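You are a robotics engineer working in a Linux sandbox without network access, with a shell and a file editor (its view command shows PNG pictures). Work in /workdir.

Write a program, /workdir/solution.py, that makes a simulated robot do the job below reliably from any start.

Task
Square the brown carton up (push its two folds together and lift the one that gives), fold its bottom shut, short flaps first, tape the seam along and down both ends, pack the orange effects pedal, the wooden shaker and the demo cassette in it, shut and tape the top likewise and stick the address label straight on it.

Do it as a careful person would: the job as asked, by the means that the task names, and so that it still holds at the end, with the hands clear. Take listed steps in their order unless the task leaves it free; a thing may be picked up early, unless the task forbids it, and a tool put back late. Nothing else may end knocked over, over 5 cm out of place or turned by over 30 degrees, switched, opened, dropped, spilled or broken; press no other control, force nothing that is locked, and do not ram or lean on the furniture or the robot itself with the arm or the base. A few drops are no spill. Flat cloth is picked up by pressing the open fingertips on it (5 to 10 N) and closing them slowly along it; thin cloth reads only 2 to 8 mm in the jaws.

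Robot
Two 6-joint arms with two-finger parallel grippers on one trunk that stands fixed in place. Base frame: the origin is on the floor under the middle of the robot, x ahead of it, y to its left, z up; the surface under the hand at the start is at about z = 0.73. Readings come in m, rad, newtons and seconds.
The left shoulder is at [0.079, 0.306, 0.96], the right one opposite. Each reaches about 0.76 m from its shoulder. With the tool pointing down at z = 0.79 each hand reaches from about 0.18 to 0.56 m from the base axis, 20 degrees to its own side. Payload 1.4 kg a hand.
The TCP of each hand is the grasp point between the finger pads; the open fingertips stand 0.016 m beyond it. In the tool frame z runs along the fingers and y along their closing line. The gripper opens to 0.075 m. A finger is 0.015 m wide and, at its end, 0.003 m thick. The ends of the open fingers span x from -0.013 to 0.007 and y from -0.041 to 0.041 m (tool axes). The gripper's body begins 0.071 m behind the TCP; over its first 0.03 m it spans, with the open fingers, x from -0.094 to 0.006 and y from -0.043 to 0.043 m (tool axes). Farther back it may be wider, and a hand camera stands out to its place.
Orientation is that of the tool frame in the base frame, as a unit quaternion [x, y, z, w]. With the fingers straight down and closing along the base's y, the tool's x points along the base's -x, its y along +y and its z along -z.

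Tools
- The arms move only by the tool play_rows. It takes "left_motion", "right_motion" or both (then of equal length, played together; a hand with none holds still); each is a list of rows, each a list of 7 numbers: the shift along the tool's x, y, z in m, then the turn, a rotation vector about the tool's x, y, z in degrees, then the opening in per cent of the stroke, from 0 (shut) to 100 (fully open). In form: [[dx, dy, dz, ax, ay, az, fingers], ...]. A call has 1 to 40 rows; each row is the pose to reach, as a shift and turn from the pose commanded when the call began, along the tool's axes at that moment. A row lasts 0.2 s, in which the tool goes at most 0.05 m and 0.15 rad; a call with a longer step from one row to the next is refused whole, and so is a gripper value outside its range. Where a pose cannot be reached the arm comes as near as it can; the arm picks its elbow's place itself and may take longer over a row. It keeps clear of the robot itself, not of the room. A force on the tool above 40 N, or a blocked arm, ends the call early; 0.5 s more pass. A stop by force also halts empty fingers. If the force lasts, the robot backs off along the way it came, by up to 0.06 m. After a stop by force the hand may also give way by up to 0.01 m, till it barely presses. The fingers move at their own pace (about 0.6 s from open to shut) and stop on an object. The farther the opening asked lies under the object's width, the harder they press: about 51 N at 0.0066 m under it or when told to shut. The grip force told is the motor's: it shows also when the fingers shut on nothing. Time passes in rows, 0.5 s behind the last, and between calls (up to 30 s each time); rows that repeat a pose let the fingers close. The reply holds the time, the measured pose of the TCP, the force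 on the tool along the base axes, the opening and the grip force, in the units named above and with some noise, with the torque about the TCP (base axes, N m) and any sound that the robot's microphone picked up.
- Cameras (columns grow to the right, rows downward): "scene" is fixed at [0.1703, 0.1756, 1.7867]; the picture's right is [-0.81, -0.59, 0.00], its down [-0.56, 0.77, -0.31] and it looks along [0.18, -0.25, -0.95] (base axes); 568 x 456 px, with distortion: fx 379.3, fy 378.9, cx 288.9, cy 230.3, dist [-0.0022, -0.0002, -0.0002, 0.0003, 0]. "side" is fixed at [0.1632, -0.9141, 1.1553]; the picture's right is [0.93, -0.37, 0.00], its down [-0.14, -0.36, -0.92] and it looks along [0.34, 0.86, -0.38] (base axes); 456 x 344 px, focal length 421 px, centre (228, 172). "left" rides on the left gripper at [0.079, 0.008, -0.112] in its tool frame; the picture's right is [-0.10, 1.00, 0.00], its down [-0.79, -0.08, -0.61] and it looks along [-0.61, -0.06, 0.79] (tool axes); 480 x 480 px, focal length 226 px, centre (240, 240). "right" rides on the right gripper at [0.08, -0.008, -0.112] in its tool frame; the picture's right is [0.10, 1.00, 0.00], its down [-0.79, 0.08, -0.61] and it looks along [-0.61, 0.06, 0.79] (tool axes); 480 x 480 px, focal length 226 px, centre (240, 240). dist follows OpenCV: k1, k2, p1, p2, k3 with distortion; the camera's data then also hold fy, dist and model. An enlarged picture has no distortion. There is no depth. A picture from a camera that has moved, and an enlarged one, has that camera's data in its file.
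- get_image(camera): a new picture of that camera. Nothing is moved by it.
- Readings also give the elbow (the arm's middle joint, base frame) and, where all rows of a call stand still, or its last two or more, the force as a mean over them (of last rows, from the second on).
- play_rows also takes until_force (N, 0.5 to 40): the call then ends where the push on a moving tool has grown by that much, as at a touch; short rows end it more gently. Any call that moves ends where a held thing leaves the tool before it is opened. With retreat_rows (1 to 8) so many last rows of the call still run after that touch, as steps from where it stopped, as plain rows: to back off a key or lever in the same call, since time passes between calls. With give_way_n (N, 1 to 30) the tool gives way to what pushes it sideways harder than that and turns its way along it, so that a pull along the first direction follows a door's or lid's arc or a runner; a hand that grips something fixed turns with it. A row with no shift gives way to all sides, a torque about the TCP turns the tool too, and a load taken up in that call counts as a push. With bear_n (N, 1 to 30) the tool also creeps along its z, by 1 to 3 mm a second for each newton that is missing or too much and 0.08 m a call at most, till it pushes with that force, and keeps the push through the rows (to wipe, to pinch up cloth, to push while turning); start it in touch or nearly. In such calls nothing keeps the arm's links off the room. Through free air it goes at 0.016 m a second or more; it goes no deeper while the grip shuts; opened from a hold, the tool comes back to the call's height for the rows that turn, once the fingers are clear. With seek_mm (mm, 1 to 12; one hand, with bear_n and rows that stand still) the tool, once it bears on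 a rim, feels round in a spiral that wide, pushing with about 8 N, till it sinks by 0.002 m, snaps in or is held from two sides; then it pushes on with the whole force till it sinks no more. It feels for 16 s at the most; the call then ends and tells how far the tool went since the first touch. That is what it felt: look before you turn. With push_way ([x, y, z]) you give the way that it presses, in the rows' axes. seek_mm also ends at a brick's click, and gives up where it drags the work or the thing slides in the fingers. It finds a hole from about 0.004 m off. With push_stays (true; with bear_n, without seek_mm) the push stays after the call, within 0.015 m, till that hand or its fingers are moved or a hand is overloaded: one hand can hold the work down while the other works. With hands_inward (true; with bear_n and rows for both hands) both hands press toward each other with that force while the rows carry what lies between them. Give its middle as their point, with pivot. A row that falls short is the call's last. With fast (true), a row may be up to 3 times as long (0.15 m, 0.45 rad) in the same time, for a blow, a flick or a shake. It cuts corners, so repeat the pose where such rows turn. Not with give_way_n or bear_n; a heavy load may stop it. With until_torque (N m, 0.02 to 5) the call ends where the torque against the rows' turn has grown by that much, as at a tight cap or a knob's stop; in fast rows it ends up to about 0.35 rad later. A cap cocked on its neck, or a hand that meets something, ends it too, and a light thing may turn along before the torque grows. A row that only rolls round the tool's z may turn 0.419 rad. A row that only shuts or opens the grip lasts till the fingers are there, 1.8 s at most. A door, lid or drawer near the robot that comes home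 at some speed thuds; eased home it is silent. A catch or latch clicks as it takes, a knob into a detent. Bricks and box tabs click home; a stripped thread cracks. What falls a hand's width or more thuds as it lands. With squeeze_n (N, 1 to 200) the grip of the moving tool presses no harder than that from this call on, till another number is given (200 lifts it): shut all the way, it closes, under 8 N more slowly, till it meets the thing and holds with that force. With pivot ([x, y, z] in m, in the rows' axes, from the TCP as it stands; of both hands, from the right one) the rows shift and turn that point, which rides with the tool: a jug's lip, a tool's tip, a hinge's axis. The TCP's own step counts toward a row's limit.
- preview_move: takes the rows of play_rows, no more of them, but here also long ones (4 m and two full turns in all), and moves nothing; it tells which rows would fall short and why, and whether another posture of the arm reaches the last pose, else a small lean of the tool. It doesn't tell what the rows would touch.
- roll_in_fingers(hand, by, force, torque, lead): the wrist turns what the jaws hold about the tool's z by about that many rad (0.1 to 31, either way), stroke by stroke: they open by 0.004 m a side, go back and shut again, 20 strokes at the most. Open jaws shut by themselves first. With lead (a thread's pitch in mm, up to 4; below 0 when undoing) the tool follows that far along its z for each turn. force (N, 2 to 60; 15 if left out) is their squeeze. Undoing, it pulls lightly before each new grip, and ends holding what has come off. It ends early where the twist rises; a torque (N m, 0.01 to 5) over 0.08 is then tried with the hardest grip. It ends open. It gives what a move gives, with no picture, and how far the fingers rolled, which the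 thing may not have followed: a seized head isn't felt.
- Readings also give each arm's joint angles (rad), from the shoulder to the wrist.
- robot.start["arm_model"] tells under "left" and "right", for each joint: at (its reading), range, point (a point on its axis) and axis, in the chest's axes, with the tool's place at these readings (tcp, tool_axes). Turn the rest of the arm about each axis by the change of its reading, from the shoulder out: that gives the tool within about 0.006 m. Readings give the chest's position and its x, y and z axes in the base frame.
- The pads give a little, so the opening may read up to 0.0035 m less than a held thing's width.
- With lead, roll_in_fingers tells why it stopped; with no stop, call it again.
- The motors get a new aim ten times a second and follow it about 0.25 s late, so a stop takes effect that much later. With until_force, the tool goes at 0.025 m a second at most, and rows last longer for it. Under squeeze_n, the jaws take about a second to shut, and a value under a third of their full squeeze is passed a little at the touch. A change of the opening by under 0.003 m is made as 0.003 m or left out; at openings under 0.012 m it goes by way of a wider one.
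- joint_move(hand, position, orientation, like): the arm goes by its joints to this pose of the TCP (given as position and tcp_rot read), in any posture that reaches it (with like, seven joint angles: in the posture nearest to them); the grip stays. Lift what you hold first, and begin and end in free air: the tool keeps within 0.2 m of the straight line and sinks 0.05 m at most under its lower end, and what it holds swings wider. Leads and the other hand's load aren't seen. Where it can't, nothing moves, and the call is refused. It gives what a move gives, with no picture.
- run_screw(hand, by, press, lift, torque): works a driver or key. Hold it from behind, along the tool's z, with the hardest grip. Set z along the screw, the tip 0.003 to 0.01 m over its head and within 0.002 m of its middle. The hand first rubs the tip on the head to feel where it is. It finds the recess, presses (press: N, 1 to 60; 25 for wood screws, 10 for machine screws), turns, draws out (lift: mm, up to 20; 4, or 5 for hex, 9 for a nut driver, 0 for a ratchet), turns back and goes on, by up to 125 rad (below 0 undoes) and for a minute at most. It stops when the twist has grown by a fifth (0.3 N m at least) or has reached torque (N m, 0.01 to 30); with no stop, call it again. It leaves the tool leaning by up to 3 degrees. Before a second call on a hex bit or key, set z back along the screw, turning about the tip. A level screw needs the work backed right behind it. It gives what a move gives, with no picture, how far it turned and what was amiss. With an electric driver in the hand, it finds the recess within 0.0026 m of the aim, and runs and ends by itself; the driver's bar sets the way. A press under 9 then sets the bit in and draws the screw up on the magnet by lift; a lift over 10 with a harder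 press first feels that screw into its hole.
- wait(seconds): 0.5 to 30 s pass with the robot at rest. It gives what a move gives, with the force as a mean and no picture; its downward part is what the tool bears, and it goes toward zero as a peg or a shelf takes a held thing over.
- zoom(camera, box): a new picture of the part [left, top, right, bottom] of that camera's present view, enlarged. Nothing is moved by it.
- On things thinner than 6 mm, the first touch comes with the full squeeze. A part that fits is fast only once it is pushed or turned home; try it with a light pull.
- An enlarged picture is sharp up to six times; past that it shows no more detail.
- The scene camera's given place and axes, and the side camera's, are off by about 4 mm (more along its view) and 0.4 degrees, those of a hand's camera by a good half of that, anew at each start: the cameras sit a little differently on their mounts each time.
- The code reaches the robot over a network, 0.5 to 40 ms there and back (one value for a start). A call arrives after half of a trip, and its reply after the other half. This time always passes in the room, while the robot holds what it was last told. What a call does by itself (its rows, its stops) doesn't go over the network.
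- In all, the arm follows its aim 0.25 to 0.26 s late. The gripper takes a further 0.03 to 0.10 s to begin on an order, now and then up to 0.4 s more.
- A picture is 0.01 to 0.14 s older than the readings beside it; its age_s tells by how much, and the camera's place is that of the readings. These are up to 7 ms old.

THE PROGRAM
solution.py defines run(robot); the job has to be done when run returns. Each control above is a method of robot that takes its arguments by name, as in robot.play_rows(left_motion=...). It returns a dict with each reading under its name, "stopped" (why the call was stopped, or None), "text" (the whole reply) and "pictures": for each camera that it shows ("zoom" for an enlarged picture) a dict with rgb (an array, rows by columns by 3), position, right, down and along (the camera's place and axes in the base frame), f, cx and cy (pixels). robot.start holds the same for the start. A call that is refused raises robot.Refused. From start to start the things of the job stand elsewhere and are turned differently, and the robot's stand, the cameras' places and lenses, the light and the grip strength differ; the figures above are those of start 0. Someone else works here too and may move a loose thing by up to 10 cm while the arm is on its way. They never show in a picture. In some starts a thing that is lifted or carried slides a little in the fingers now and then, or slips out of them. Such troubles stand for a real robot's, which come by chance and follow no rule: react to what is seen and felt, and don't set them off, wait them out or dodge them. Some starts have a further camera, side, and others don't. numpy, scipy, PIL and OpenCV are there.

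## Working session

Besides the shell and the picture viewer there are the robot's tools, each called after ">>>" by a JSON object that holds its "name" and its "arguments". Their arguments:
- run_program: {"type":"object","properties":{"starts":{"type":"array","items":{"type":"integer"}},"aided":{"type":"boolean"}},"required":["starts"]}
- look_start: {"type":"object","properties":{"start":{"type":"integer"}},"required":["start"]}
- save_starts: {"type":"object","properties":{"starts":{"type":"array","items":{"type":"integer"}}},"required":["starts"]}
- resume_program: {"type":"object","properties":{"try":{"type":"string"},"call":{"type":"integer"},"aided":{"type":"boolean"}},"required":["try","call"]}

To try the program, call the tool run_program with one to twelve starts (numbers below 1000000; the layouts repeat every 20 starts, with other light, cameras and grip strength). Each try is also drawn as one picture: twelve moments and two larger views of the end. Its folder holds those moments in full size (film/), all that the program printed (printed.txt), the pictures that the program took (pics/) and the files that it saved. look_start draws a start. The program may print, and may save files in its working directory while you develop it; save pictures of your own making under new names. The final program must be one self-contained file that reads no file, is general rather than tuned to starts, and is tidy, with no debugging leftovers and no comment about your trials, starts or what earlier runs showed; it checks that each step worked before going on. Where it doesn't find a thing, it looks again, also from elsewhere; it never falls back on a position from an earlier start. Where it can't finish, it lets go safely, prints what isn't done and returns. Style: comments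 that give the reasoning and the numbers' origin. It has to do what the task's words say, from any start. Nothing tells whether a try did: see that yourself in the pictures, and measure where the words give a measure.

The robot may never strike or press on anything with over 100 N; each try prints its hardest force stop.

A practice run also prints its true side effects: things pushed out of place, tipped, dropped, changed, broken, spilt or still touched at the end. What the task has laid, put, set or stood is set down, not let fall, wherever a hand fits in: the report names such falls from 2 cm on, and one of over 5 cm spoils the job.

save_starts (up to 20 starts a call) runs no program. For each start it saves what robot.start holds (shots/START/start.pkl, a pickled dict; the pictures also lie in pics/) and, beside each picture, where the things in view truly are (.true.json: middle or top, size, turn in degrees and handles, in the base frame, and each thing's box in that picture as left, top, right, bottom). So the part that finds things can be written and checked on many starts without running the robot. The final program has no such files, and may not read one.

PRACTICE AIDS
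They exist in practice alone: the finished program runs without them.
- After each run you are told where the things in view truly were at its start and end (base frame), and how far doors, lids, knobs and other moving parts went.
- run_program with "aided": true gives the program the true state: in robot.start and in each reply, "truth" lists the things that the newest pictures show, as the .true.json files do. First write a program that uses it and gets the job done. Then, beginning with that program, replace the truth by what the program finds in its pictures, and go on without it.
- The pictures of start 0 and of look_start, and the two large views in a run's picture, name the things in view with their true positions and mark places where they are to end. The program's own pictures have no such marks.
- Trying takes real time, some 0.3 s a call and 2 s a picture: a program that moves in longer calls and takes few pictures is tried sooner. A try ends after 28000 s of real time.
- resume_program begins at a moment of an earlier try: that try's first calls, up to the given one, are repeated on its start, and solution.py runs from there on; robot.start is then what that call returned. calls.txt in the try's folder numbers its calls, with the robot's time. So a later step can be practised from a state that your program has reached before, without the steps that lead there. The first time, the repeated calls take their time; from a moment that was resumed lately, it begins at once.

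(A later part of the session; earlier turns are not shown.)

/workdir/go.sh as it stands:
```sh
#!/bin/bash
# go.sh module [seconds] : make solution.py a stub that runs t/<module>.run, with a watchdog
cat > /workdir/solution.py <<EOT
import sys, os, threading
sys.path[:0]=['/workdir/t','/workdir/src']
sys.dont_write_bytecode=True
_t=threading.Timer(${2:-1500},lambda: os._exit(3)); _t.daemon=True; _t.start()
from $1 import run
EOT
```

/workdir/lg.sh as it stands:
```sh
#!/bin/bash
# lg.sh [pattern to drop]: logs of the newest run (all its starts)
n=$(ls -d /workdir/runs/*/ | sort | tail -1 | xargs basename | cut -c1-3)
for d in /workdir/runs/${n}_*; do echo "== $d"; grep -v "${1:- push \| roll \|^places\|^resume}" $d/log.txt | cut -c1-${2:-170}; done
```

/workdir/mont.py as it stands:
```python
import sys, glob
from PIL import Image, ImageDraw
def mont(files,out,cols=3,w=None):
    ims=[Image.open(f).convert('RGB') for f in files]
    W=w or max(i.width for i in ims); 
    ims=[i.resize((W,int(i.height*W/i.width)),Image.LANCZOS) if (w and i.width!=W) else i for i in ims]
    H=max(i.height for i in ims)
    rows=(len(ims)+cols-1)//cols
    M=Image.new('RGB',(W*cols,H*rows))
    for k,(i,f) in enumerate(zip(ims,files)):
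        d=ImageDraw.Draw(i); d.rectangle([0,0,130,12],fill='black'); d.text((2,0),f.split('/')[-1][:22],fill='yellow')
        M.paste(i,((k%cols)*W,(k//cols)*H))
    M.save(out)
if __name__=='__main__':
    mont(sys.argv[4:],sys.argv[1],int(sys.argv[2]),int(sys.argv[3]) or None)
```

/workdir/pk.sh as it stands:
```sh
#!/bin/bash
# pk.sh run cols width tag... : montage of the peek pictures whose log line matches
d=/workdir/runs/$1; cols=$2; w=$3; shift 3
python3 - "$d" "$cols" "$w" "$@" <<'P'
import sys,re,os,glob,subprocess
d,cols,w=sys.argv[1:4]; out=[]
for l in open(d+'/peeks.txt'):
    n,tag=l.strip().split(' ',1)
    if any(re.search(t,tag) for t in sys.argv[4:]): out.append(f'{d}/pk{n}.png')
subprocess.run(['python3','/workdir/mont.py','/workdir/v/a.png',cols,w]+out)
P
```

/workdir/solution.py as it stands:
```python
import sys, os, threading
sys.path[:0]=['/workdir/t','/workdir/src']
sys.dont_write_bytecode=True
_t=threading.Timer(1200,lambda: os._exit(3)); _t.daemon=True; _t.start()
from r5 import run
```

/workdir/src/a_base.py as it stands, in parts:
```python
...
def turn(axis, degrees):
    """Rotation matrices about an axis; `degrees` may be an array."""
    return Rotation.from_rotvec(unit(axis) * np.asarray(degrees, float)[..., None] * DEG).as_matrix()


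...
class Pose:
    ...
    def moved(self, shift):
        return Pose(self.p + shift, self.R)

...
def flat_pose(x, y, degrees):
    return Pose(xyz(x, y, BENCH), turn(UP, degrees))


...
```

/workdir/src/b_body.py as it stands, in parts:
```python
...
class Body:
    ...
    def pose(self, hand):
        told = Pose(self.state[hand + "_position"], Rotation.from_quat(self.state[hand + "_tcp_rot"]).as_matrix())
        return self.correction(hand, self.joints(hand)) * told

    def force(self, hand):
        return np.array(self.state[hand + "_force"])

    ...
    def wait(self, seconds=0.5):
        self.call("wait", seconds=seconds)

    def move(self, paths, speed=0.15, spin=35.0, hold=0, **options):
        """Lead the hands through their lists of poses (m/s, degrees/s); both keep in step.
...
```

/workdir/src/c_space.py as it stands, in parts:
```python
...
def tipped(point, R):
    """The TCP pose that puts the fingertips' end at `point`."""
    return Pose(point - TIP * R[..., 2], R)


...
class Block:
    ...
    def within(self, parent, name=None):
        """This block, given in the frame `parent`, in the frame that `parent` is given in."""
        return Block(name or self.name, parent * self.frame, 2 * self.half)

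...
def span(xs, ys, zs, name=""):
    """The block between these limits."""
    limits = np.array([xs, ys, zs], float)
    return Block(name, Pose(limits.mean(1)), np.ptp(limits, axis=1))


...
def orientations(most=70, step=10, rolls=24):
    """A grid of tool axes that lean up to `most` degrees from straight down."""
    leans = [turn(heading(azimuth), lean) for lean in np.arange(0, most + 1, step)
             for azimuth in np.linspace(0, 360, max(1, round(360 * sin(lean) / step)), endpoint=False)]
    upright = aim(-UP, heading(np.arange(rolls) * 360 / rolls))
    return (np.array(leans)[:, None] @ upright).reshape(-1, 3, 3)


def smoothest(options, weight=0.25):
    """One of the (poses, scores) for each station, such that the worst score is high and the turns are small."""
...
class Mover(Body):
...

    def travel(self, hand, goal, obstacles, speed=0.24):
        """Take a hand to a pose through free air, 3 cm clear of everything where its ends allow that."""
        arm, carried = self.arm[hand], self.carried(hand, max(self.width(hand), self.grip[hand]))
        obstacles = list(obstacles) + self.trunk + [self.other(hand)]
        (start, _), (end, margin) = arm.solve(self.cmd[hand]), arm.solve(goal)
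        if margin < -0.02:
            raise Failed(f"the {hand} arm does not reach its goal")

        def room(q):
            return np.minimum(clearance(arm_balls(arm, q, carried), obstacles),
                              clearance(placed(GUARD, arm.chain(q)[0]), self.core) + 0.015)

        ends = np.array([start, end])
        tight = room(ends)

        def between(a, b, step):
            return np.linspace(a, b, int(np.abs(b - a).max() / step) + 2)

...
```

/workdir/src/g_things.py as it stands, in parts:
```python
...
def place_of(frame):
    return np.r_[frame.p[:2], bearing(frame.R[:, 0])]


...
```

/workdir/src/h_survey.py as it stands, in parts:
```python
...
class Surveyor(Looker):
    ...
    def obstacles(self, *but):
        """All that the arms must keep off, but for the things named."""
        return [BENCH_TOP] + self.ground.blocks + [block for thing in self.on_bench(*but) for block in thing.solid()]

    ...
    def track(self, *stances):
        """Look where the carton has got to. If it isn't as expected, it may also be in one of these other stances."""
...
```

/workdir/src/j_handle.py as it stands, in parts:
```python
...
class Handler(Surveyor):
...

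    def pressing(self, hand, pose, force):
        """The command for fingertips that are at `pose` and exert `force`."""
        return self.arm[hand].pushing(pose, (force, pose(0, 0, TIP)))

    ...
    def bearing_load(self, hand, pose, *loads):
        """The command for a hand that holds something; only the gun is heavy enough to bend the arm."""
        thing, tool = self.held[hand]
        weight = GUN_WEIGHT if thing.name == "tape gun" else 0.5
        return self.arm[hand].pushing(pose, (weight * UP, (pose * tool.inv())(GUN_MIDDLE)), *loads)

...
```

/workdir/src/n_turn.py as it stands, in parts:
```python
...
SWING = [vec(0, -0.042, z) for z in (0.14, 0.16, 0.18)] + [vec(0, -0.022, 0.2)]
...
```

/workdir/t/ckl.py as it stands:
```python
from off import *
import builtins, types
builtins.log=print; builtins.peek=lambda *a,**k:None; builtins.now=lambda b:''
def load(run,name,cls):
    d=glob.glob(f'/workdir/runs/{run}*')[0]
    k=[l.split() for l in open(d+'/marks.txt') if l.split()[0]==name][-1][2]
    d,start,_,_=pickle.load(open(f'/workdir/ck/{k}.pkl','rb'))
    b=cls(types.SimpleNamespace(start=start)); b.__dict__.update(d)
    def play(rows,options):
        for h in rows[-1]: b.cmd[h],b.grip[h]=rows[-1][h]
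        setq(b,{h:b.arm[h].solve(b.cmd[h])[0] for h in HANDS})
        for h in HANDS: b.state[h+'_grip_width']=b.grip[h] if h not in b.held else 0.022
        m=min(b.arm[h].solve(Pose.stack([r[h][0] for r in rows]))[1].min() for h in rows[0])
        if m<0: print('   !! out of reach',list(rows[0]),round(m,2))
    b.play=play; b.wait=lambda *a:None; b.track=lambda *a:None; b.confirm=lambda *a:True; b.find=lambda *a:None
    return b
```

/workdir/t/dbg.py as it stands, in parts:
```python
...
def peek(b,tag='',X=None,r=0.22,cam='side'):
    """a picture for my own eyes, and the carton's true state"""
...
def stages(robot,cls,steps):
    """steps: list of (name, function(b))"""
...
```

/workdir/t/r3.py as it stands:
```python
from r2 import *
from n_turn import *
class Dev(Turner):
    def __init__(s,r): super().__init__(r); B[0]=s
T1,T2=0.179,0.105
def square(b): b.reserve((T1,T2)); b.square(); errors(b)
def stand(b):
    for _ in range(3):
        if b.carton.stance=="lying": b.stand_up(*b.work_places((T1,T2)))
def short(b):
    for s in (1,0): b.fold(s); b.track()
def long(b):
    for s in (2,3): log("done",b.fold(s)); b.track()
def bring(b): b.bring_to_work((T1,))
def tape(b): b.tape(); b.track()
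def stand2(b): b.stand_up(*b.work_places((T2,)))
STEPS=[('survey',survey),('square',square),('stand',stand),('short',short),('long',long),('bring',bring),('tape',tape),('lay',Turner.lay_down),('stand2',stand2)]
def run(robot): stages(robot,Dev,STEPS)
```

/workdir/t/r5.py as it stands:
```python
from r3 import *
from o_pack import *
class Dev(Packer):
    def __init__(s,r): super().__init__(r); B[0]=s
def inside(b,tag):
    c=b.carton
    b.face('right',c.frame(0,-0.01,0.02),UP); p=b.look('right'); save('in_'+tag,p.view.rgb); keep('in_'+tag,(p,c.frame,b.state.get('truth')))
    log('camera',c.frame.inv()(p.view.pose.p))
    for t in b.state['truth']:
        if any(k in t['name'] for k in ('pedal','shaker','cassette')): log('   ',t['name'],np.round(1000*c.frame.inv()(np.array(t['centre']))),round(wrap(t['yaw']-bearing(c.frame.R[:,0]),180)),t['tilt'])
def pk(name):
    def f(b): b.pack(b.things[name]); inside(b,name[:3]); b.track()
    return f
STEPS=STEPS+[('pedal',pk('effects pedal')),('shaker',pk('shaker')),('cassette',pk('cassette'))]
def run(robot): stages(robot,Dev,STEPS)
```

```bash
cd /workdir; cat src/l_fold.py src/m_tape.py; cat t/r2.py t/e1.py | head -70; cat runs/083_start5/log.txt | tail -30 | cut -c1-200; grep -n "lay" runs/078_start5/log.txt | cut -c1-200
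```

```text
from k_open import *

TUCKED = 165  # from here a short flap springs back to 90 degrees; above 80 it would wedge the long ones
LONG_REST = 50  # where a long flap springs back to from the level
# The stages of a fold: the flap's angle, the tool's lean, how far from the hinge the fingertip is, and the push in N.
# The creases give at 0.27 and 0.39 N m, as measured with the arm; the pushes are a little above what that takes.
SHORT_FOLD = ((0, 55, 0.051, 5), (12, 55, 0.051, 10), (25, 55, 0.051, 7), (40, 55, 0.051, 5), (55, 55, 0.051, 4.5),
              (72, 42, 0.048, 5.5), (87, 22, 0.048, 5.5), (100, 3, 0.048, 5.5))
LONG_FOLD = ((0, 55, 0.053, 7), (12, 55, 0.053, 13.5), (25, 55, 0.053, 11.5), (40, 52, 0.055, 8), (55, 45, 0.057, 7),
             (68, 28, 0.06, 8), (80, 12, 0.06, 7), (91, 0, 0.06, 9))


def stretch(camera, forward):
    """A finger is a wedge of 42 degrees. Leaning along a flap's edge, it is crossed by that so many times farther back."""
    return np.maximum(cos(42) / cos(np.minimum(42 + camera * forward, 85)), 1 / cos(forward))


def ploughing(flap, side, camera, forward, along):
    """The stages (angle, tool, opening, downward push, where that acts) of folding a flap with one hand.

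    A sideways push would slide the light carton away. So the hand comes from over the carton, and the slope of a finger
    ploughs the flap's edge inward with a force that points mostly down; later the fingertip presses on its face.
    A short flap has to go far past the level: there the other finger backs the wall, and the jaws squeeze the two.
    """
    upright = turn(flap.out, forward) @ aim(-UP, np.multiply.outer(camera, flap.along))
    shift, wide, stages = np.multiply.outer(along, flap.along), 0.062 * (side < 2), []

    def add(angle, tip, lean, opening, push, at):
        tool = tipped(tip + shift + flap.normal(lean) * opening / 2, turn(flap.along, -lean) @ upright)
        stages.append((angle, tool, opening, push, at + shift))

    for angle, lean, radius, push in SHORT_FOLD if wide else LONG_FOLD:
        if angle < 60:
            # Farther back the finger thickens fast, which adds to its slope.
            back = np.minimum((FLAP - radius) * stretch(camera, forward), 0.035)
            thick, overlap = np.interp(back, (0.012, 0.024, 0.052), (0.005, 0.007, 0.02)), back / stretch(camera, forward)
            at, lean = flap.point(angle, FLAP, CARD / 2), lean - np.interp(thick, (0.007, 0.012), (0, 8))
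            tip = at - overlap[..., None] * flap.direction(lean) + thick[..., None] * flap.normal(lean)
        else:
            tip = at = flap.point(angle, radius, 0.003)
        add(angle, tip, lean, wide, push, at)
    for angle in np.linspace(118, TUCKED, 4 if wide else 0):
        at = flap.point(angle, np.interp(angle, (100, 165), (0.048, 0.038)), CARD / 2)
        opening = (flap.hinge - at) @ flap.out + np.interp(angle, (100, 135), (0.014, 0.002))
        add(angle, at, 0, opening, 1 + 6.3 * sin(angle), at)
    return stages


class Folder(Opener):
    """Folds the flaps of the standing carton."""

    def plan_fold(self, side, flaps):
        """With the flaps at these angles: the best worth, the hand that has it, its styles, stations and likings."""
        carton = self.carton
        if side < 2:
            styles = grid((-1, 1), np.arange(-30, 31, 10), (-0.04, -0.025, -0.01, 0.01, 0.025, 0.04))
            others = carton.parts([k for k in range(4, 8) if k != 4 + side], flaps=flaps)
        else:
            styles = grid((-1, 1), np.arange(-60, 61, 10), np.arange(-0.08, 0.081, 0.02))
            others = carton.parts([9 - side], flaps=flaps) + [carton.body()]
        styles = np.array(styles)[:, stretch(*styles[:2]) < 2.1]
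        stages = ploughing(carton.flap(side), side, *styles)
        stations = {h: [(h, stages[i][1], stages[i][2], others) for i in (0, 3, 4, 5, 7, -1)] for h in HANDS}
        liking = {h: -3 * np.abs(styles[2]) - 0.5 * stretch(*styles[:2])
                  + 0.25 * np.minimum(self.arm[h].strength(stages[1][1]) - stages[1][3] - 0.5, 0) for h in HANDS}
        worth, hand = max(((self.judge(stations[h])[0] + liking[h]).max(), h) for h in HANDS)
        return worth, hand, styles, stations[hand], liking[hand]

    def fold(self, side):
        """Fold one flap in, with the hand that has the more room for it."""
        carton, flap = self.carton, self.carton.flap(side)
        _, hand, styles, stations, liking = self.plan_fold(side, carton.flaps)
        k = self.arrange(stations, liking)
        log("fold", side, hand, [float(s[k]) for s in styles])  #D
        stages = ploughing(flap, side, *(values[k] for values in styles))
        self.make_way(hand, self.room_for(stations, k))
        self.move({hand: [stages[0][2]]}, squeeze_n=200)
        self.travel(hand, stages[0][1].moved(0.04 * UP + 0.01 * flap.out), self.obstacles())
        self.move({hand: stages[0][1]}, speed=0.08)
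        done = all(self.plough(hand, flap, *stage) for stage in stages)
        if done:
            for _, tool, self.grip[hand], _, _ in stages[10:6:-1] if side < 2 else stages[6:4:-1]:
                self.move({hand: tool}, speed=0.06)
        rise = 0.1 * UP if side < 2 or not done else flap.point(45, 0.055, 0.03) - flap.point(68, 0.06)
        self.move({hand: [self.pose(hand), self.pose(hand).moved(rise)]}, speed=0.08)
        carton.flaps[side] = 90 if side < 2 else LONG_REST
        carton.reshape()
        return done

    def plough(self, hand, flap, angle, tool, opening, push, at):
        """One stage of a fold. False if the flap doesn't come along.

        The carton slides under a sideways push of 0.3 of its load. A hand that lags adds to that push, so it is
        made to catch up by a greater load.
        """
        self.grip[hand], slant = opening, np.interp(angle, (0, 12, 25, 55, 68, 90), (0.05, 0.19, 0.14, 0.11, 0.18, 0))
        for push in np.minimum(push + vec(0, 2, 4), self.arm[hand].strength(tool)):
            stopped = self.move({hand: self.arm[hand].pushing(tool, (-push * (UP + slant * flap.out), at))},
                                speed=0.08, spin=25, hold=1 + 2 * (angle == TUCKED))
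            behind, high = (self.pose(hand).p - tool.p) @ np.column_stack([flap.out, UP])
            if opening == 0 or angle in (55, TUCKED): peek(self, f"fold {angle} {push:.0f} {np.round(1000 * (self.pose(hand).p - tool.p) @ self.carton.frame.R)} {self.force(hand) @ self.carton.frame.R // 0.1 / 10}")  #D
            if stopped and "blocked" in stopped:
                return False
            if not 0 < angle < 95 or high + min(behind, 0.01) < 0.005:
                break
        return high < (0.008 if 85 < angle < 95 else 0.02)

    def make_way(self, hand, room):
        """Park the other hand if it is near the room that this one needs."""
        other = HANDS[hand == "left"]
        if clearance(arm_balls(self.arm[other], self.joints(other), self.carried(other)), [room]) < 0.06:
            self.park(other, self.obstacles() + [room])

    def drag(self, goals, liking):
        """Pinch a long flap and slide the standing carton to one of these frames."""
        carton = self.carton
        goal, side, camera, forward = grid(np.arange(len(goals.p)), (2, 3), (-1, 1), (-30, -15, 0, 15, 30))
        flaps = [carton.flap(k, Pose()) for k in range(4)]
        tools = Pose.stack([tipped(flaps[k].point(carton.flaps[k], FLAP - 0.02),
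                                   turn(flaps[k].along, -carton.flaps[k]) @ turn(flaps[k].out, lean) @ aim(-UP, way * flaps[k].along))
                            for k, way, lean in zip(side, camera, forward)])
        start, end, back = carton.frame * tools, goals[goal] * tools, Pose(-0.05 * UP)
        k = self.arrange([("right", pose, 0.024, []) for pose in (start * back, start, end, end * back)],
                         liking[goal] - np.abs(forward) / 200, placed(carton.blocks[0].balls(0.015), goals[goal]))
        log("drag", place_of(carton.frame), place_of(goals[goal[k]]), side[k], camera[k], forward[k])  #D
        self.move({"right": [0.024]})
        self.travel("right", start[k] * back, self.obstacles())
        self.settle("right", start[k])
        self.move({"right": [0.0]}, hold=3, squeeze_n=200)
        way = [carton.frame.toward(goals[goal[k]], share) * tools[k] for share in (0.25, 0.5, 0.75, 1)]
        self.move({"right": way}, speed=0.06, spin=20, hold=2)
        self.move({"right": [0.024] * 3 + [end[k] * back]}, speed=0.08)
        carton.frame = goals[goal[k]]
        self.track()
from l_fold import *

ROLLER, ROLLER_RADIUS = vec(0.1415, -0.05, 0.029), 0.012  # the roller's middle, in the gun's frame
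END = LONG + CARD / 2 + ROLLER_RADIUS  # from the carton's middle to that of a roller on an end wall
LEG = 0.062  # how far down the ends the roller goes; the tape stops about 15 mm short of that
STICK = 6.0  # N on the roller: the tape sticks where it is rolled on with about 4, and the joints' friction takes up to 2
ANCHOR = 13.0  # N on the carton's top keep it from sliding under that, at a friction of 0.3 both above and below
SIDE = {"left": -1, "right": 1}


def strip(top):
    """The roller's place along the seam and over the top, and the gun's pitch, at the turning points of a strip.

    The tape wraps the roller on one side only, so the gun has to pitch forward as it goes round the carton. On a high
    carton it pitches further, which keeps its handle under the left arm. At 39 degrees its blade meets the last wall.
    """
    return ((-END - 0.02, -0.055, -10), (-END, 0.012, -10), (0.04, 0.012, 25),
            (END, 0.012, np.interp(top, (0.105, 0.179), (62, 78))), (END, -LEG, 50), (END, -LEG, 33), (END + 0.03, -LEG, 45))


def gun_at(frame, top, along, up, pitch):
    """The gun's frame with its roller over the seam, which it follows from right to left."""
    return frame * Pose((-along, 0, top + up), aim(vec(0, -1, 0), vec(sin(pitch), 0, -cos(pitch)))) * Pose(-ROLLER)


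def leaning(azimuth, lean, roll):
    """Tool axes that lean from straight down toward an azimuth; at roll 0 the camera is underneath."""
    return aim(heading(azimuth) * sin(lean)[..., None] - UP * cos(lean)[..., None], -UP) @ turn(UP, roll)


def holding(frame, top, lean, yaw=0.0):
    """The open left hand with one fingertip on each long flap."""
    return frame * tipped(xyz(-0.03, 0, top), leaning(yaw + 0 * lean, lean, 0))


def least_gap(some, others):
    """The gap between two sets of balls, for each of a stack of them."""
    a, b = some[..., :3], others[..., :3]
    square = dot(a, a)[..., None] + dot(b, b)[..., None, :] - 2 * a @ b.swapaxes(-1, -2)
    return (np.sqrt(np.abs(square)) - some[..., 3, None] - others[..., None, :, 3]).min((-1, -2))


def bare_places(picture, points):
    """How many places lack tape; for each there are two points on the strip and two beside it."""
    pixels, (tint, light) = picture.view.pixel(points), log_colour(picture.view.rgb)
    step = vec(*TINTS["tape"]) - TINTS["card"]
    redder, lighter = (sample(image, pixels).reshape(-1, 4) for image in (tint @ step / (step @ step), light))
    seen = sample(picture.hidden * 1.0, pixels).reshape(-1, 4).max(1) == 0
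    log("tape", np.round(redder[:, :2].mean(1) - redder[:, 2:].mean(1), 1), np.round(lighter[:, :2].mean(1) - lighter[:, 2:].mean(1), 1), seen * 1)  #D
    # Tape goes 0.7 of that step, or shines where it mirrors a lamp; bare card differs by under 0.05 in both.
    contrast = np.maximum(*(np.abs(values[:, :2].mean(1) - values[:, 2:].mean(1)) / least for values, least in ((redder, 0.2), (lighter, 0.12))))
    return int((seen & (contrast < 1)).sum())


class Taper(Folder):
    """Tapes the seam with the tape gun."""

    def strip_room(self, frames, top):
        """The right hand's stations for a strip, and the balls that the gun goes through."""
        guns = [gun_at(frames, top, *point) for point in strip(top)]
        balls = np.vstack([block.balls(0.025) for block in self.things["tape gun"].blocks])
        return ([("right", gun * gun_grasp(True), 0.024, []) for gun in guns], np.concatenate([placed(balls, gun) for gun in guns], -2))

    def anchors(self, frames, top, styles):
        """For each frame: the left hand pressing on the far flap, past the gun at the left end; and its ease."""
        left, right = self.arm["left"], self.arm["right"]
        guns = [gun_at(frames, top, *point) for point in strip(top)[3:6]]
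        balls = np.vstack([block.balls(0.02) for block in self.things["tape gun"].blocks])
        swept = np.concatenate([placed(balls, gun) for gun in guns], -2)
        passing = np.concatenate([guard_balls(right, right.pushing(gun * gun_grasp(True), (GUN_WEIGHT * UP, gun(GUN_MIDDLE)), (force, gun(ROLLER))))
                                  for gun, force in zip(guns, (-STICK * UP, STICK * frames.R[..., 0], STICK * frames.R[..., 0]))], -2)
        lid = span((-LONG, LONG), (-SHORT, SHORT), (0, top))
        poses, eases = [], []
        for along, *angles in zip(*styles):
            tool = tipped(vec(-along, 0.04, top), leaning(*angles))
            pose = frames * tool
            room = np.minimum(least_gap(arm_balls(left, left.solve(pose)[0], hand_balls(0.0))[:, 16:], swept),
                              least_gap(guard_balls(left, self.pressing("left", pose, -ANCHOR * UP)), passing))
            poses.append(pose)
            # Pressed down near its corner, the carton would swing round that.
            eases.append(np.minimum(self.ease("left", pose, self.fixed(), (), 0.0), room / 0.03) - 10 * max(along - 0.06, 0)
                         - (clearance(placed(hand_balls(0.0)[8:], tool), [lid]) < 0.001))
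        best = np.argmax(eases, 0), np.arange(len(frames.p))
        return Pose.stack(poses)[best], np.array(eases)[best]

    def seal(self):
        """Tape the seam, and once more if there are bare places."""
        for _ in range(3):
            self.tape()
            self.track()
            if self.taped():
                return
        raise Failed("the tape does not cover the seam")

    def taped(self):
        """Whether there is tape on the whole seam, and 45 mm down both ends."""
        frame, top = self.carton.frame, 2 * self.carton.body().half[2]
        across = xyz(0, vec(-0.012, 0.012, -0.042, 0.042), 0)  # two points on the tape, two beside it
        seam = frame((xyz(np.linspace(-0.097, 0.097, 17), 0, top)[:, None] + across).reshape(-1, 3))
        self.clear_view(seam, self.obstacles())
        bare = bare_places(self.look("scene", seam), seam)
        for hand, side in SIDE.items():
            leg = frame((xyz(side * (LONG + CARD / 2), 0, top - vec(0.015, 0.025, 0.035, 0.045))[:, None] + across).reshape(-1, 3))
            self.face(hand, leg.mean(0), side * frame.R[:, 0])
            bare += bare_places(self.look(hand), leg)
            self.park(hand, self.obstacles(), seam)
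        return bare == 0

    def tape(self):
        carton = self.carton
        top = 2 * carton.body().half[2]
        stations, swept = self.strip_room(Pose.stack([carton.frame]), top)
        self.arrange(stations, 0.0, swept)
        self.park("left", self.obstacles())
        self.fetch(self.things["tape gun"], uses(self.things["tape gun"]))
        rest, tool = self.last_seen, self.held["right"][1]
        self.travel("right", self.bearing_load("right", gun_at(carton.frame, top, -END - 0.04, 0, -10) * tool), self.obstacles(), 0.15)
        self.check_hold("right")
        self.hold_shut(top)
        self.first_end(top)
        # The tape keeps the flaps shut from here on, and the roller's own pressure keeps the carton in its place.
        self.lift_off("left", -0.5 * carton.frame.R[:, 0])
        self.move({"left": [0.0]})
        self.park("left", self.obstacles() + [Cloud("gun", swept[0])])
        self.second_end(top)
        self.lift_off("left")
        self.park("left", self.obstacles(), np.vstack(carton.shape()))
        self.put("right", rest)

    def lift_off(self, hand, aside=0.0):
        now = self.pose(hand)
        self.move({hand: [now, now.moved(0.04 * (UP + aside))]}, speed=0.07)

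    def hold_shut(self, top):
        """Press both long flaps down with the left hand; its 16 N also keep the carton from sliding."""
        carton = self.carton
        lean, yaw = grid(np.arange(20, 66, 5), np.arange(-30, 31, 10))
        poses = holding(carton.frame, top, lean, yaw)
        ease = self.rate([("left", poses.moved(rise * UP), 0.06, [carton.body()]) for rise in (0, 0.06)], self.obstacles(carton)[1:])
        pose = poses[int((ease - np.abs(yaw) / 100 - np.abs(lean - 40) / 200).argmax())]
        log("holder", round(ease.max(), 2))  #D
        self.move({"left": [0.06]})
        self.travel("left", pose.moved(0.08 * UP), self.obstacles())
        self.move({"left": [pose.moved(0.045 * UP), self.pressing("left", pose.moved(0.02 * UP), -9 * UP),
                            self.pressing("left", pose, -16 * UP)]}, speed=0.06, hold=2)
        peek(self, f"held {carton.frame.inv()(self.tip('left'))} {self.force('left')}")  #D
        carton.flaps[2:] = 90
        carton.reshape()

    def roller(self, top):
        """Where the roller is: along the seam, and over the top."""
        x, _, z = self.carton.frame.inv()((self.pose("right") * self.held["right"][1].inv())(ROLLER))
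        return -x, z - top

    def roll(self, top, along, up, pitch, forward=0.0, down=0.0, hold=1):
        """Bring the roller to a place and have it push there with these forces; returns where it has got to."""
        frame, tool = self.carton.frame, self.held["right"][1]
        gun = gun_at(frame, top, along, up, pitch)
        command = self.bearing_load("right", gun * tool, (-forward * frame.R[:, 0] - down * UP, gun(ROLLER)))
        self.move({"right": command}, speed=0.04, spin=15, hold=hold)
        self.check_hold("right")
        log(now(self), "roll", np.round([along * 1000, up * 1000, pitch, forward, down]), np.round(1000 * frame.inv()((self.pose("right") * tool.inv())(ROLLER)) * (-1, 1, 1) - (0, 0, 1000 * top)), np.round((self.force("right") + 4.3 * UP) @ frame.R))  #D
        return self.roller(top)

    def first_end(self, top):
        """Roll the tape up the right end and onto the top."""
        self.roll(top, *strip(top)[0])
        wall = self.roll(top, -END + 0.002, -LEG, -10, 2.5, hold=2)[0]
        self.roll(top, wall, -LEG, -10, STICK)
        self.roll(top, wall, 0, -10, STICK)
        peek(self, "leg", self.carton.frame(LONG, 0, top - 0.03), 0.09)  #D
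        # Under pressure the roller would snap over the edge and run on loose, so it is set down anew just behind it.
        self.roll(top, wall, 0.004, -10, 0, hold=0)
        for along in wall + vec(0.02, 0.025, 0.03):
            self.roll(top, along - 0.008, 0.024, -10, hold=0)
            self.roll(top, along, 0.018, -10, hold=0)
            level = self.roll(top, along, ROLLER_RADIUS, -10, 0.1, STICK + 1)[1]
            if level > 0.003:
                break
        else:
            raise Failed("the roller does not stay on the carton's top")
        self.roll(top, -0.04, level, -8, 0.6, STICK + 1, hold=2)
        peek(self, "first end", self.carton.frame(LONG, 0, top - 0.03), 0.09)  #D

    def second_end(self, top):
        """Roll on along the seam and down the left end, and cut the tape."""
        level, steep, u = self.roller(top)[1], strip(top)[3][2], self.carton.frame.R[:, 0]
        for along, pitch in ((0.02, 15), (0.05, 35), (0.07, 55), (0.085, steep)):
            along, level = self.roll(top, along, level, pitch, 0.6, STICK + 1, hold=2)
        peek(self, "top")  #D
        # A push on the wall would shove the carton away, so the left hand pins it down and pulls against that.
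        styles = grid((0.03, 0.045, 0.06, 0.075, 0.09), np.arange(-60, -14, 15), (55, 65), np.arange(-90, 1, 30))
        poses, ease = self.anchors(Pose.stack([self.carton.frame]), top, styles)
        log("anchor", np.round(ease, 2), self.carton.frame.inv()(poses[0](0, 0, TIP)))  #D
        self.travel("left", poses[0].moved(0.025 * UP), self.obstacles())
        self.move({"left": [poses[0], self.pressing("left", poses[0], -ANCHOR * UP - 2.5 * u)]}, speed=0.08, hold=1)
        peek(self, f"anchor {self.carton.frame.inv()(self.tip('left'))} {self.force('left')}")  #D
        for along in along + np.arange(0.006, 0.08, 0.006):
            wall, up = self.roll(top, along, level, steep, 0.6, STICK if along < LONG else 4)
            if up < level - 0.008:
                break
        else:
            raise Failed("the roller does not find the carton's far edge")
        level -= ROLLER_RADIUS
        wall = self.roll(top, wall, level - 0.009, steep, -1.5)[0]
        for down, pitch in ((0.009, steep), (0.035, (steep + 50) / 2), (LEG, 50)):
            self.roll(top, wall, level - down, pitch, -STICK, 0.6)
        peek(self, f"second end {self.carton.frame.inv()(self.tip('left'))} {self.force('left')}")  #D
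        wall, up = self.roller(top)
        for pitch in (42, 33):
            self.roll(top, wall, up, pitch, -3, hold=2)
        self.roll(top, wall + 0.035, up, 45)
        peek(self, "cut")  #D
from dbg import *
from k_open import *
import g_things
_tr=Carton.track
def tr(self,picture,ignore):
    if self is not B[0].carton: return _tr(self,picture,ignore)
    m=_tr(self,picture,ignore); b=B[0]
    log(now(b),'track',round(m,2),np.round(place_of(self.frame),3),round(self.shear),np.round(self.flaps),'| true',carton_truth(b),terr(b))
    k=f'trk{b.robot._n+OFF[0]:03d}'; keep(k,(picture.view,b.tints['scene'],picture.hidden,ignore,copy.copy(self),b.state.get('truth'))); save(k,drawn(picture.view,self.shape()))
    return m
def terr(b):
    t=[t for t in b.state.get('truth') or [] if t['name']=='brown carton']
    if not t or b.carton.stance=='flat': return ''
    d=min((b.carton.parts([k])[0].frame.p-t[0]['centre'] for k in (2,3)),key=np.linalg.norm)
    return f"err {np.round(d*1000)} {wrap(bearing(b.carton.frame.R[:,0])-t[0]['yaw'],180):.1f}"
Carton.track=tr
B=[None]
class Dev(Opener):
    def __init__(s,r): super().__init__(r); B[0]=s
def survey(b): b.survey(); errors(b)
def stand(b):
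    x=min(0.44,b.carton.frame.p[0]+0.03); b.stand_up(flat_pose(x,-0.2,-80))
def run(robot): stages(robot,Dev,[('survey',survey),('square',Opener.square),('stand',stand)])
from r3 import *
class Ready(Exception): pass
class X(Dev):
    def first_end(self,top): raise Ready
def ready(b):
    try: b.tape()
    except Ready: pass
def exp(self):
        top=0.179
        P=lambda tag: peek(self,tag,self.carton.frame(LONG,0,top-0.03),0.09)
        z=-0.055
        self.roll(top,-END-0.02,z,-10)
        self.roll(top,-END,z,-10,2,hold=2)
        wall=self.roll(top,-END+0.002,z,-10,2.5,hold=2)[0]
        for f in (3,4,5,6):
            self.roll(top,wall,z,-10,f,hold=2); P(f'e press {f}')
        for f in (3,2,1.2,3):
            self.roll(top,wall,z,-10,f,hold=2)
            z+=0.015
            self.roll(top,wall,z,-10,f,hold=2); P(f'e up {f}')
        self.roll(top,wall-0.04,z,-10,0,hold=2); P('e off')
S=STEPS[:6]+[('ready',ready),('exp',exp)]
def run(robot): stages(robot,X,S)
resume /workdir/ck/538.60_1.6669_1.0293.pkl 539.10_1.6673_0.9085
[341 t=546]   !! ["right hand out of reach, approached as far as the arm can: row 23 (row 23: the arm would meet the robot's body; short by 0.007 m and 0.017 rad)"]
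confirm effects pedal -0.0 [-8.7  4.7  2.9]
confirm effects pedal 0.0 [-16.   8.   5.]
confirm effects pedal 0.0 [-16.   8.   5.]
confirm effects pedal 0.0 [-16.   8.   5.]
confirm effects pedal 0.0 [-16.   8.   5.]
Traceback (most recent call last):
  File "/workdir/t/dbg.py", line 79, in stages
    try: s(b)
         ~^^^
  File "/workdir/t/r5.py", line 12, in f
    def f(b): b.pack(b.things[name]); inside(b,name[:3]); b.track()
              ~~~~~~^^^^^^^^^^^^^^^^
  File "/workdir/src/o_pack.py", line 14, in pack
    self.fetch(thing, uses(thing))
    ~~~~~~~~~~^^^^^^^^^^^^^^^^^^^^
  File "/workdir/src/j_handle.py", line 265, in fetch
    raise Failed(f"the {thing.name} could not be taken")
a_base.Failed: the effects pedal could not be taken

[380 t=567] peek failed th=88 bbf=90 fbf=90 lbf=90 [0.472, -0.07, 0.856] -56 90
50:lay left 1.48
51:lay right -0.53
53:[316 t=496] peek lay 3 th=88 bbf=90 fbf=90 lbf=90 rbf=90 [0.409, -0.178, 0.948] -63 177
54:[319 t=498] peek lay 5 th=88 bbf=90 fbf=90 lbf=90 rbf=90 [0.412, -0.179, 0.92] -63 160
55:[323 t=502] peek lay 8 th=88 bbf=90 fbf=90 lbf=90 rbf=90 [0.478, -0.139, 0.885] -58 180
57:MARK lay call 327 t=509 real 27
```

```bash
cd /workdir
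python3 - <<'P'
import re
s=open('src/j_handle.py').read()
s=s.replace('''    def pressing(self, hand, pose, force):''','''    def travel(self, hand, goal, obstacles, speed=0.24):
        """Rows count from the robot's last command. Where a stop has left that unsure, the hand's place tells it."""
        command = self.bearing_load(hand, self.pose(hand)) if hand in self.held else self.pose(hand)
        far, angle = command.gap(self.cmd[hand])
        if far > 0.012 or angle > 0.09:
            log("resync", hand, round(far, 3), round(angle, 2))  #D
            self.cmd[hand] = command
        super().travel(hand, goal, obstacles, speed)

    def pressing(self, hand, pose, force):''')
open('src/j_handle.py','w').write(s)
P
cat t/e3.py; cat runs/082_start5/marks.txt
cat > t/p12.py <<'P'
from ckl import *
from o_pack import *
b=load('082','tape',Packer)
c=b.carton; print(place_of(c.frame))
for pl in (place_of(c.frame),(0.45,-0.2,-57),(0.42,-0.15,-62),(0.48,-0.25,-54)):
  frame=flat_pose(*pl); c.frame=frame; u=frame.R[:,0]
  wall = span((-0.108, 0.108), (-0.2, 0.2), (-0.05, 0.35)).within(frame)
  for name,S in (('old',SWING),('new',[vec(0,-0.025,0.09),vec(0,-0.025,0.155),vec(0,0.025,0.089)])):
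    for h in HANDS:
        axes = frame.R @ turn(vec(0, 1, 0), SIDE[h] * 90) @ orientations(60)
        options = [b.options(h, tipped(frame(point) + SIDE[h] * 0.108 * u, axes), b.obstacles(c), [wall], 0.0, 0.3 * np.abs(axes[..., 2] @ u)) for point in S]
        t,e=smoothest(options, weight=2)
        print(np.round(pl,2),name,h,round(e,2),np.round([o[1].max() for o in options],1),np.round(t[0].R[:,2]@frame.R,2),round(t[0].gap(t[-1])[1],2))
P
cd t; timeout 200 python3 p12.py
```

```text
from e1 import *
def exp(self):
        top=0.179; carton=self.carton
        stations, swept = self.strip_room(Pose.stack([carton.frame]), top)
        rest=self.last_seen
        Dev.first_end(self,top)
        self.lift_off("left", -0.5 * carton.frame.R[:, 0])
        self.move({"left": [0.0]})
        self.park("left", self.obstacles() + [Cloud("gun", swept[0])])
        self.second_end(top)
        self.lift_off("left")
        self.park("left", self.obstacles(), np.vstack(carton.shape()))
        self.put("right", rest)
        self.track()
        peek(self,'scene',carton.frame(0,0,top),0.16,'scene')
        peek(self,'side',carton.frame(0,0,top),0.16)
        for h,s in (('left',-1),('right',1)):
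            X=carton.frame(s*LONG,0,top-0.03)
            poses=self.viewpoints(h,X,self.obstacles(),12)
            P=max(poses,key=lambda P: s*unit((P*CAMERA[h]).p-X)@carton.frame.R[:,0])
            self.travel(h,P,self.obstacles()); self.wait()
            p=self.look(h); save('leg_'+h,p.view.rgb); keep('leg_'+h,(p,carton.frame))
            self.park(h,self.obstacles(),np.vstack(carton.shape()))
S=STEPS[:6]+[('ready',ready),('tape',exp)]
def run(robot): stages(robot,X,S)
tape 320 510.50_1.6670_1.0189
[  0.4364  -0.1616 -58.1331]
[  0.44  -0.16 -58.13] old left 1.48 [1.5 1.5 1.5 1.5 1.5 1.5 1.5 1.5 1.5] [ 0.94 -0.17 -0.3 ] 0.0
[  0.44  -0.16 -58.13] old right -0.54 [ 0.8  0.8  1.   1.   1.   0.7  0.6  0.1 -0.5] [-0.64  0.6  -0.48] 0.38
[  0.44  -0.16 -58.13] new left 1.47 [1.5 1.5 1.5] [ 0.94  0.   -0.34] 0.0
[  0.44  -0.16 -58.13] new right -0.58 [ 0.4  0.7 -0.6] [-0.5   0.85 -0.17] 0.32
[  0.45  -0.2  -57.  ] old left 1.48 [1.5 1.5 1.5 1.5 1.5 1.5 1.5 1.5 1.5] [ 0.94  0.17 -0.3 ] 0.0
[  0.45  -0.2  -57.  ] old right -0.95 [ 0.5  0.6  0.7  0.7  0.7  0.6  0.3 -0.2 -0.9] [-0.5   0.6  -0.63] 0.52
[  0.45  -0.2  -57.  ] new left 1.48 [1.5 1.5 1.5] [ 0.94  0.17 -0.3 ] 0.0
[  0.45  -0.2  -57.  ] new right -0.97 [ 0.1  0.4 -1. ] [-0.64  0.69 -0.33] 0.0
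[  0.42  -0.15 -62.  ] old left 1.48 [1.5 1.5 1.5 1.5 1.5 1.5 1.5 1.5 1.5] [ 0.94  0.   -0.34] 0.0
[  0.42  -0.15 -62.  ] old right -0.09 [ 1.1  1.3  1.3  1.3  1.3  1.2  0.9  0.5 -0.1] [-0.64  0.6  -0.48] 0.52
[  0.42  -0.15 -62.  ] new left 1.46 [1.5 1.5 1.5] [ 0.87  0.09 -0.49] 0.0
[  0.42  -0.15 -62.  ] new right -0.03 [ 0.7  1.1 -0. ] [-0.64  0.69 -0.33] 0.0
[  0.48  -0.25 -54.  ] old left 1.5 [1.5 1.5 1.5 1.5 1.5 1.5 1.5 1.5 1.5] [ 0.98 -0.09 -0.15] 0.0
[  0.48  -0.25 -54.  ] old right -1.75 [ 0.1  0.1  0.2  0.  -0.  -0.3 -0.7 -1.2 -1.8] [-0.5   0.6  -0.63] 0.71
[  0.48  -0.25 -54.  ] new left 1.48 [1.5 1.5 1.5] [ 0.94 -0.17 -0.3 ] 0.0
[  0.48  -0.25 -54.  ] new right -1.32 [-0.4 -0.2 -1.3] [-0.5   0.8  -0.34] 0.46
```

```bash
cd /workdir; cat > t/f1.py <<'P'
from r5 import *
def flip(self,V=-0.025,Z=0.09,F=5.5):
        carton = self.carton
        self.track()
        frame, u = carton.frame, carton.frame.R[:, 0]
        S=[vec(0,V,Z),vec(0,V,Z+0.02),vec(0,V,Z+0.045),vec(0,V-0.01,0.16),vec(0,V-0.02,0.135),vec(0,V-0.005,0.122),vec(0,V+0.01,0.105),vec(0,V+0.02,0.086)]
        self.move({h: [0.0] for h in HANDS})
        wall = span((-0.108, 0.108), (-0.2, 0.2), (-0.05, 0.35)).within(frame)
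        tools = {}
        for h in HANDS:
            axes = frame.R @ turn(vec(0, 1, 0), SIDE[h] * 90) @ orientations(60)
            options = [self.options(h, tipped(frame(point) + SIDE[h] * 0.108 * u, axes), self.obstacles(carton), [wall], 0.0,
                                    0.3 * np.abs(axes[..., 2] @ u)) for point in S]
            tools[h], ease = smoothest(options, weight=20)
            log("lay", h, round(ease, 2), tools[h][0].R[:,2]@frame.R)  #D
        def beside(hand, k, gap, rise=0.0):
            return tools[hand][k].moved(SIDE[hand] * gap * u + rise * UP)
        def squeezing(hand, k, force=F):
            return self.pressing(hand, tools[hand][k], -SIDE[hand] * force * u + 0.5 * UP)
        def tips(): return ' '.join(f"{np.round(1000*frame.inv()(self.tip(h)))} {np.round(self.force(h)@frame.R)}" for h in HANDS)
        for h in HANDS:
            self.travel(h, beside(h, 0, 0.03, 0.02), self.obstacles())
        self.move({h: [beside(h, 0, 0.012), squeezing(h, 0, 2), squeezing(h, 0)] for h in HANDS}, speed=0.04, hold=2)
        peek(self,'flip 0 '+tips())
        for k in range(1, len(S)):
            self.move({h: squeezing(h, k) for h in HANDS}, speed=0.06)
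            peek(self, f"flip {k} "+tips())
            if k==3: self.wait(1.5); peek(self,'flip hang')
        self.move({h: [tools[h][-1], beside(h, -1, 0.03, 0.02)] for h in HANDS}, speed=0.05)
        peek(self,'flip end')
S=STEPS[:7]+[('flip',flip)]
def run(robot): stages(robot,Dev,S)
P
./go.sh f1
```

```text
(no output)
```

>>> {"name": "resume_program", "arguments": {"try": "082_start5", "call": 320, "aided": true}}

```text
start 5: the program ran to its end; ended at 545 s after 25 calls; force stops 0; side effects: none; picture: runs/084_start5/film.png
truly, at the start (base frame, m): brown carton middle [0.475, -0.085, 0.732], turned -90.0 degrees; orange effects pedal middle [0.336, 0.144, 0.749], turned 178.0 degrees; brown carton inside top [0.43, -0.085, 0.808], turned -90.0 degrees; wooden shaker middle [0.465, 0.149, 0.748], turned -112.0 degrees; demo cassette middle [0.665, -0.16, 0.765], turned -88.0 degrees; address label middle [0.6, 0.155, 0.805], turned -90.0 degrees; woofer middle [0.415, 0.465, 0.759], turned -90.0 degrees; brass thumb nut middle [0.395, 0.563, 0.737], turned -90.0 degrees; brown carton front bottom flap middle [0.386, -0.085, 0.732], turned to 0.0 degrees (shut 90.0, open 0.0); brown carton left bottom flap middle [0.39, -0.055, 0.738], turned to 0.0 degrees (shut 90.0, open 0.0); brown carton back bottom flap middle [0.386, -0.235, 0.741], turned to 0.0 degrees (shut 90.0, open 0.0); woofer ring middle [0.415, 0.345, 0.735], turned -90.0 degrees; brown carton right bottom flap middle [0.39, -0.265, 0.734], turned to -0.0 degrees (shut 90.0, open 0.0); brown carton left wall middle [0.475, -0.055, 0.738], turned to 2.0 degrees (shut 90.0, open 0.0); brown carton back wall middle [0.475, -0.235, 0.741], turned to 178.0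 degrees (shut 90.0, open 0.0); brown carton right wall middle [0.475, -0.265, 0.734], turned to 2.0 degrees (shut 90.0, open 0.0)
truly, at the end (base frame, m): brown carton middle [0.478, -0.142, 0.782], turned -61.0 degrees; orange effects pedal middle [0.336, 0.144, 0.749], turned 178.0 degrees; brown carton inside top [0.411, -0.179, 0.738], turned -61.0 degrees; wooden shaker middle [0.465, 0.149, 0.748], turned -112.0 degrees; demo cassette middle [0.665, -0.16, 0.765], turned -88.0 degrees; address label middle [0.6, 0.155, 0.805], turned -90.0 degrees; brown carton right top flap middle [0.464, -0.274, 0.867], turned to 0.0 degrees (shut 90.0, open 0.0); brown carton left top flap middle [0.36, -0.088, 0.867], turned to 0.0 degrees (shut 90.0, open 0.0); brown carton right wall middle [0.464, -0.275, 0.782], turned to 88.5 degrees (shut 90.0, open 0.0); brown carton left wall middle [0.36, -0.088, 0.782], turned to 88.5 degrees (shut 90.0, open 0.0); brown carton right bottom flap middle [0.445, -0.242, 0.736], turned to 89.9 degrees (shut 90.0, open 0.0); brown carton left bottom flap middle [0.38, -0.121, 0.736], turned to 89.9 degrees (shut 90.0, open 0.0); brown carton front top flap middle [0.478, -0.143, 0.871], turned to 1.4 degrees (shut 90.0, open 0.0); brown carton back top flap middle [0.346, -0.22, 0.871], turned to 0.5 degrees (shut 90.0, open 0.0); brown carton front bottom flap middle [0.445, -0.161, 0.732], turned to 90.1 degrees (shut 90.0, open 0.0); brown carton back wall middle [0.346, -0.22, 0.782], turned to 91.5 degrees (shut 90.0, open 0.0)
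truly, parts that move: brown carton front bottom flap turns from 90 (shut) to 0 (open) degrees: 0 at the start, 0 to 90.3 on the way, 90.1 at the end; brown carton left bottom flap turns from 90 (shut) to 0 (open) degrees: 0 at the start, 0 to 90 on the way, 89.9 at the end; brown carton back bottom flap turns from 90 (shut) to 0 (open) degrees: 0 at the start, 0 to 90.3 on the way, 90.2 at the end; brown carton right bottom flap turns from 90 (shut) to 0 (open) degrees: -0 at the start, -0 to 90 on the way, 89.9 at the end; brown carton left wall turns from 90 (shut) to 0 (open) degrees: 2 at the start, 2 to 88.5 on the way, 88.5 at the end; brown carton back wall turns from 90 (shut) to 0 (open) degrees: 178 at the start, 91.5 to 178 on the way, 91.5 at the end; brown carton right wall turns from 90 (shut) to 0 (open) degrees: 2 at the start, 2 to 88.5 on the way, 88.5 at the end; brown carton left top flap turns from 90 (shut) to 0 (open) degrees: -0 at the start, -0 to -0 on the way, 0 at the end
```

```bash
cd /workdir; ./lg.sh '^places' 220; ./pk.sh 084_start5 5 300 flip
```

```text
== /workdir/runs/084_start5
resume /workdir/ck/510.50_1.6670_1.0189.pkl 509.30_1.6683_0.8697
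[321 t=509] track 0.93 [  0.436  -0.161 -58.239] 89 [90. 90. 90. 90.] | true th=88 bbf=90 fbf=90 lbf=90 rbf=90 [0.371, -0.201, 0.856] -58 90 err [-1.  1.  1.] -0.2
lay left 1.47 [ 0.9397  0.     -0.342 ]
lay right -0.09 [-0.5     0.8483 -0.1743]
resync right 0.1 0.58
[326 t=531] peek flip 0 [-110.  -25.   89.] [-8. -0. -0.] [112. -27.  90.] [6. 0. 1.] th=88 bbf=90 fbf=90 lbf=90 rbf=90 [0.372, -0.202, 0.856] -58 90
[328 t=532] peek flip 1 [-110.  -25.  105.] [-6.  1. -2.] [111. -27. 108.] [ 7.  1. -1.] th=88 bbf=90 fbf=90 lbf=90 rbf=90 [0.372, -0.199, 0.867] -59 92
[330 t=534] peek flip 2 [-110.  -25.  129.] [-7.  0. -0.] [111. -27. 132.] [ 7.  0. -1.] th=88 bbf=90 fbf=90 lbf=90 rbf=90 [0.385, -0.19, 0.911] -59 114
[332 t=535] peek flip 3 [-114.  -36.  149.] [-6. -1. -1.] [109. -36. 155.] [ 5. -0. -2.] th=88 bbf=90 fbf=90 lbf=90 rbf=90 [0.441, -0.164, 0.832] -60 70
[334 t=537] peek flip hang th=88 bbf=90 fbf=90 lbf=90 rbf=90 [0.459, -0.147, 0.883] -60 128
[336 t=538] peek flip 4 [-110.  -44.  133.] [-7.  0.  1.] [112. -46. 134.] [6. 1. 0.] th=88 bbf=90 fbf=90 lbf=90 rbf=90 [0.46, -0.154, 0.87] -63 129
[338 t=540] peek flip 5 [-109.  -32.  124.] [-9. -0.  0.] [113. -33. 124.] [ 7. -0.  0.] th=88 bbf=90 fbf=90 lbf=90 rbf=90 [0.475, -0.149, 0.851] -65 119
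[340 t=541] peek flip 6 [-110.  -16.  104.] [-7.  0. -0.] [111. -17. 106.] [4. 1. 2.] th=88 bbf=90 fbf=90 lbf=90 rbf=90 [0.475, -0.145, 0.805] -62 96
[342 t=542] peek flip 7 [-106.   -5.   94.] [-6. -1.  1.] [115.  -8.  87.] [ 7. -1. -0.] th=88 bbf=90 fbf=90 lbf=90 rbf=90 [0.48, -0.144, 0.785] -61 90
[344 t=544] peek flip end th=88 bbf=90 fbf=90 lbf=90 rbf=90 [0.478, -0.142, 0.782] -61 90
MARK flip call 345 t=545 real 32
```

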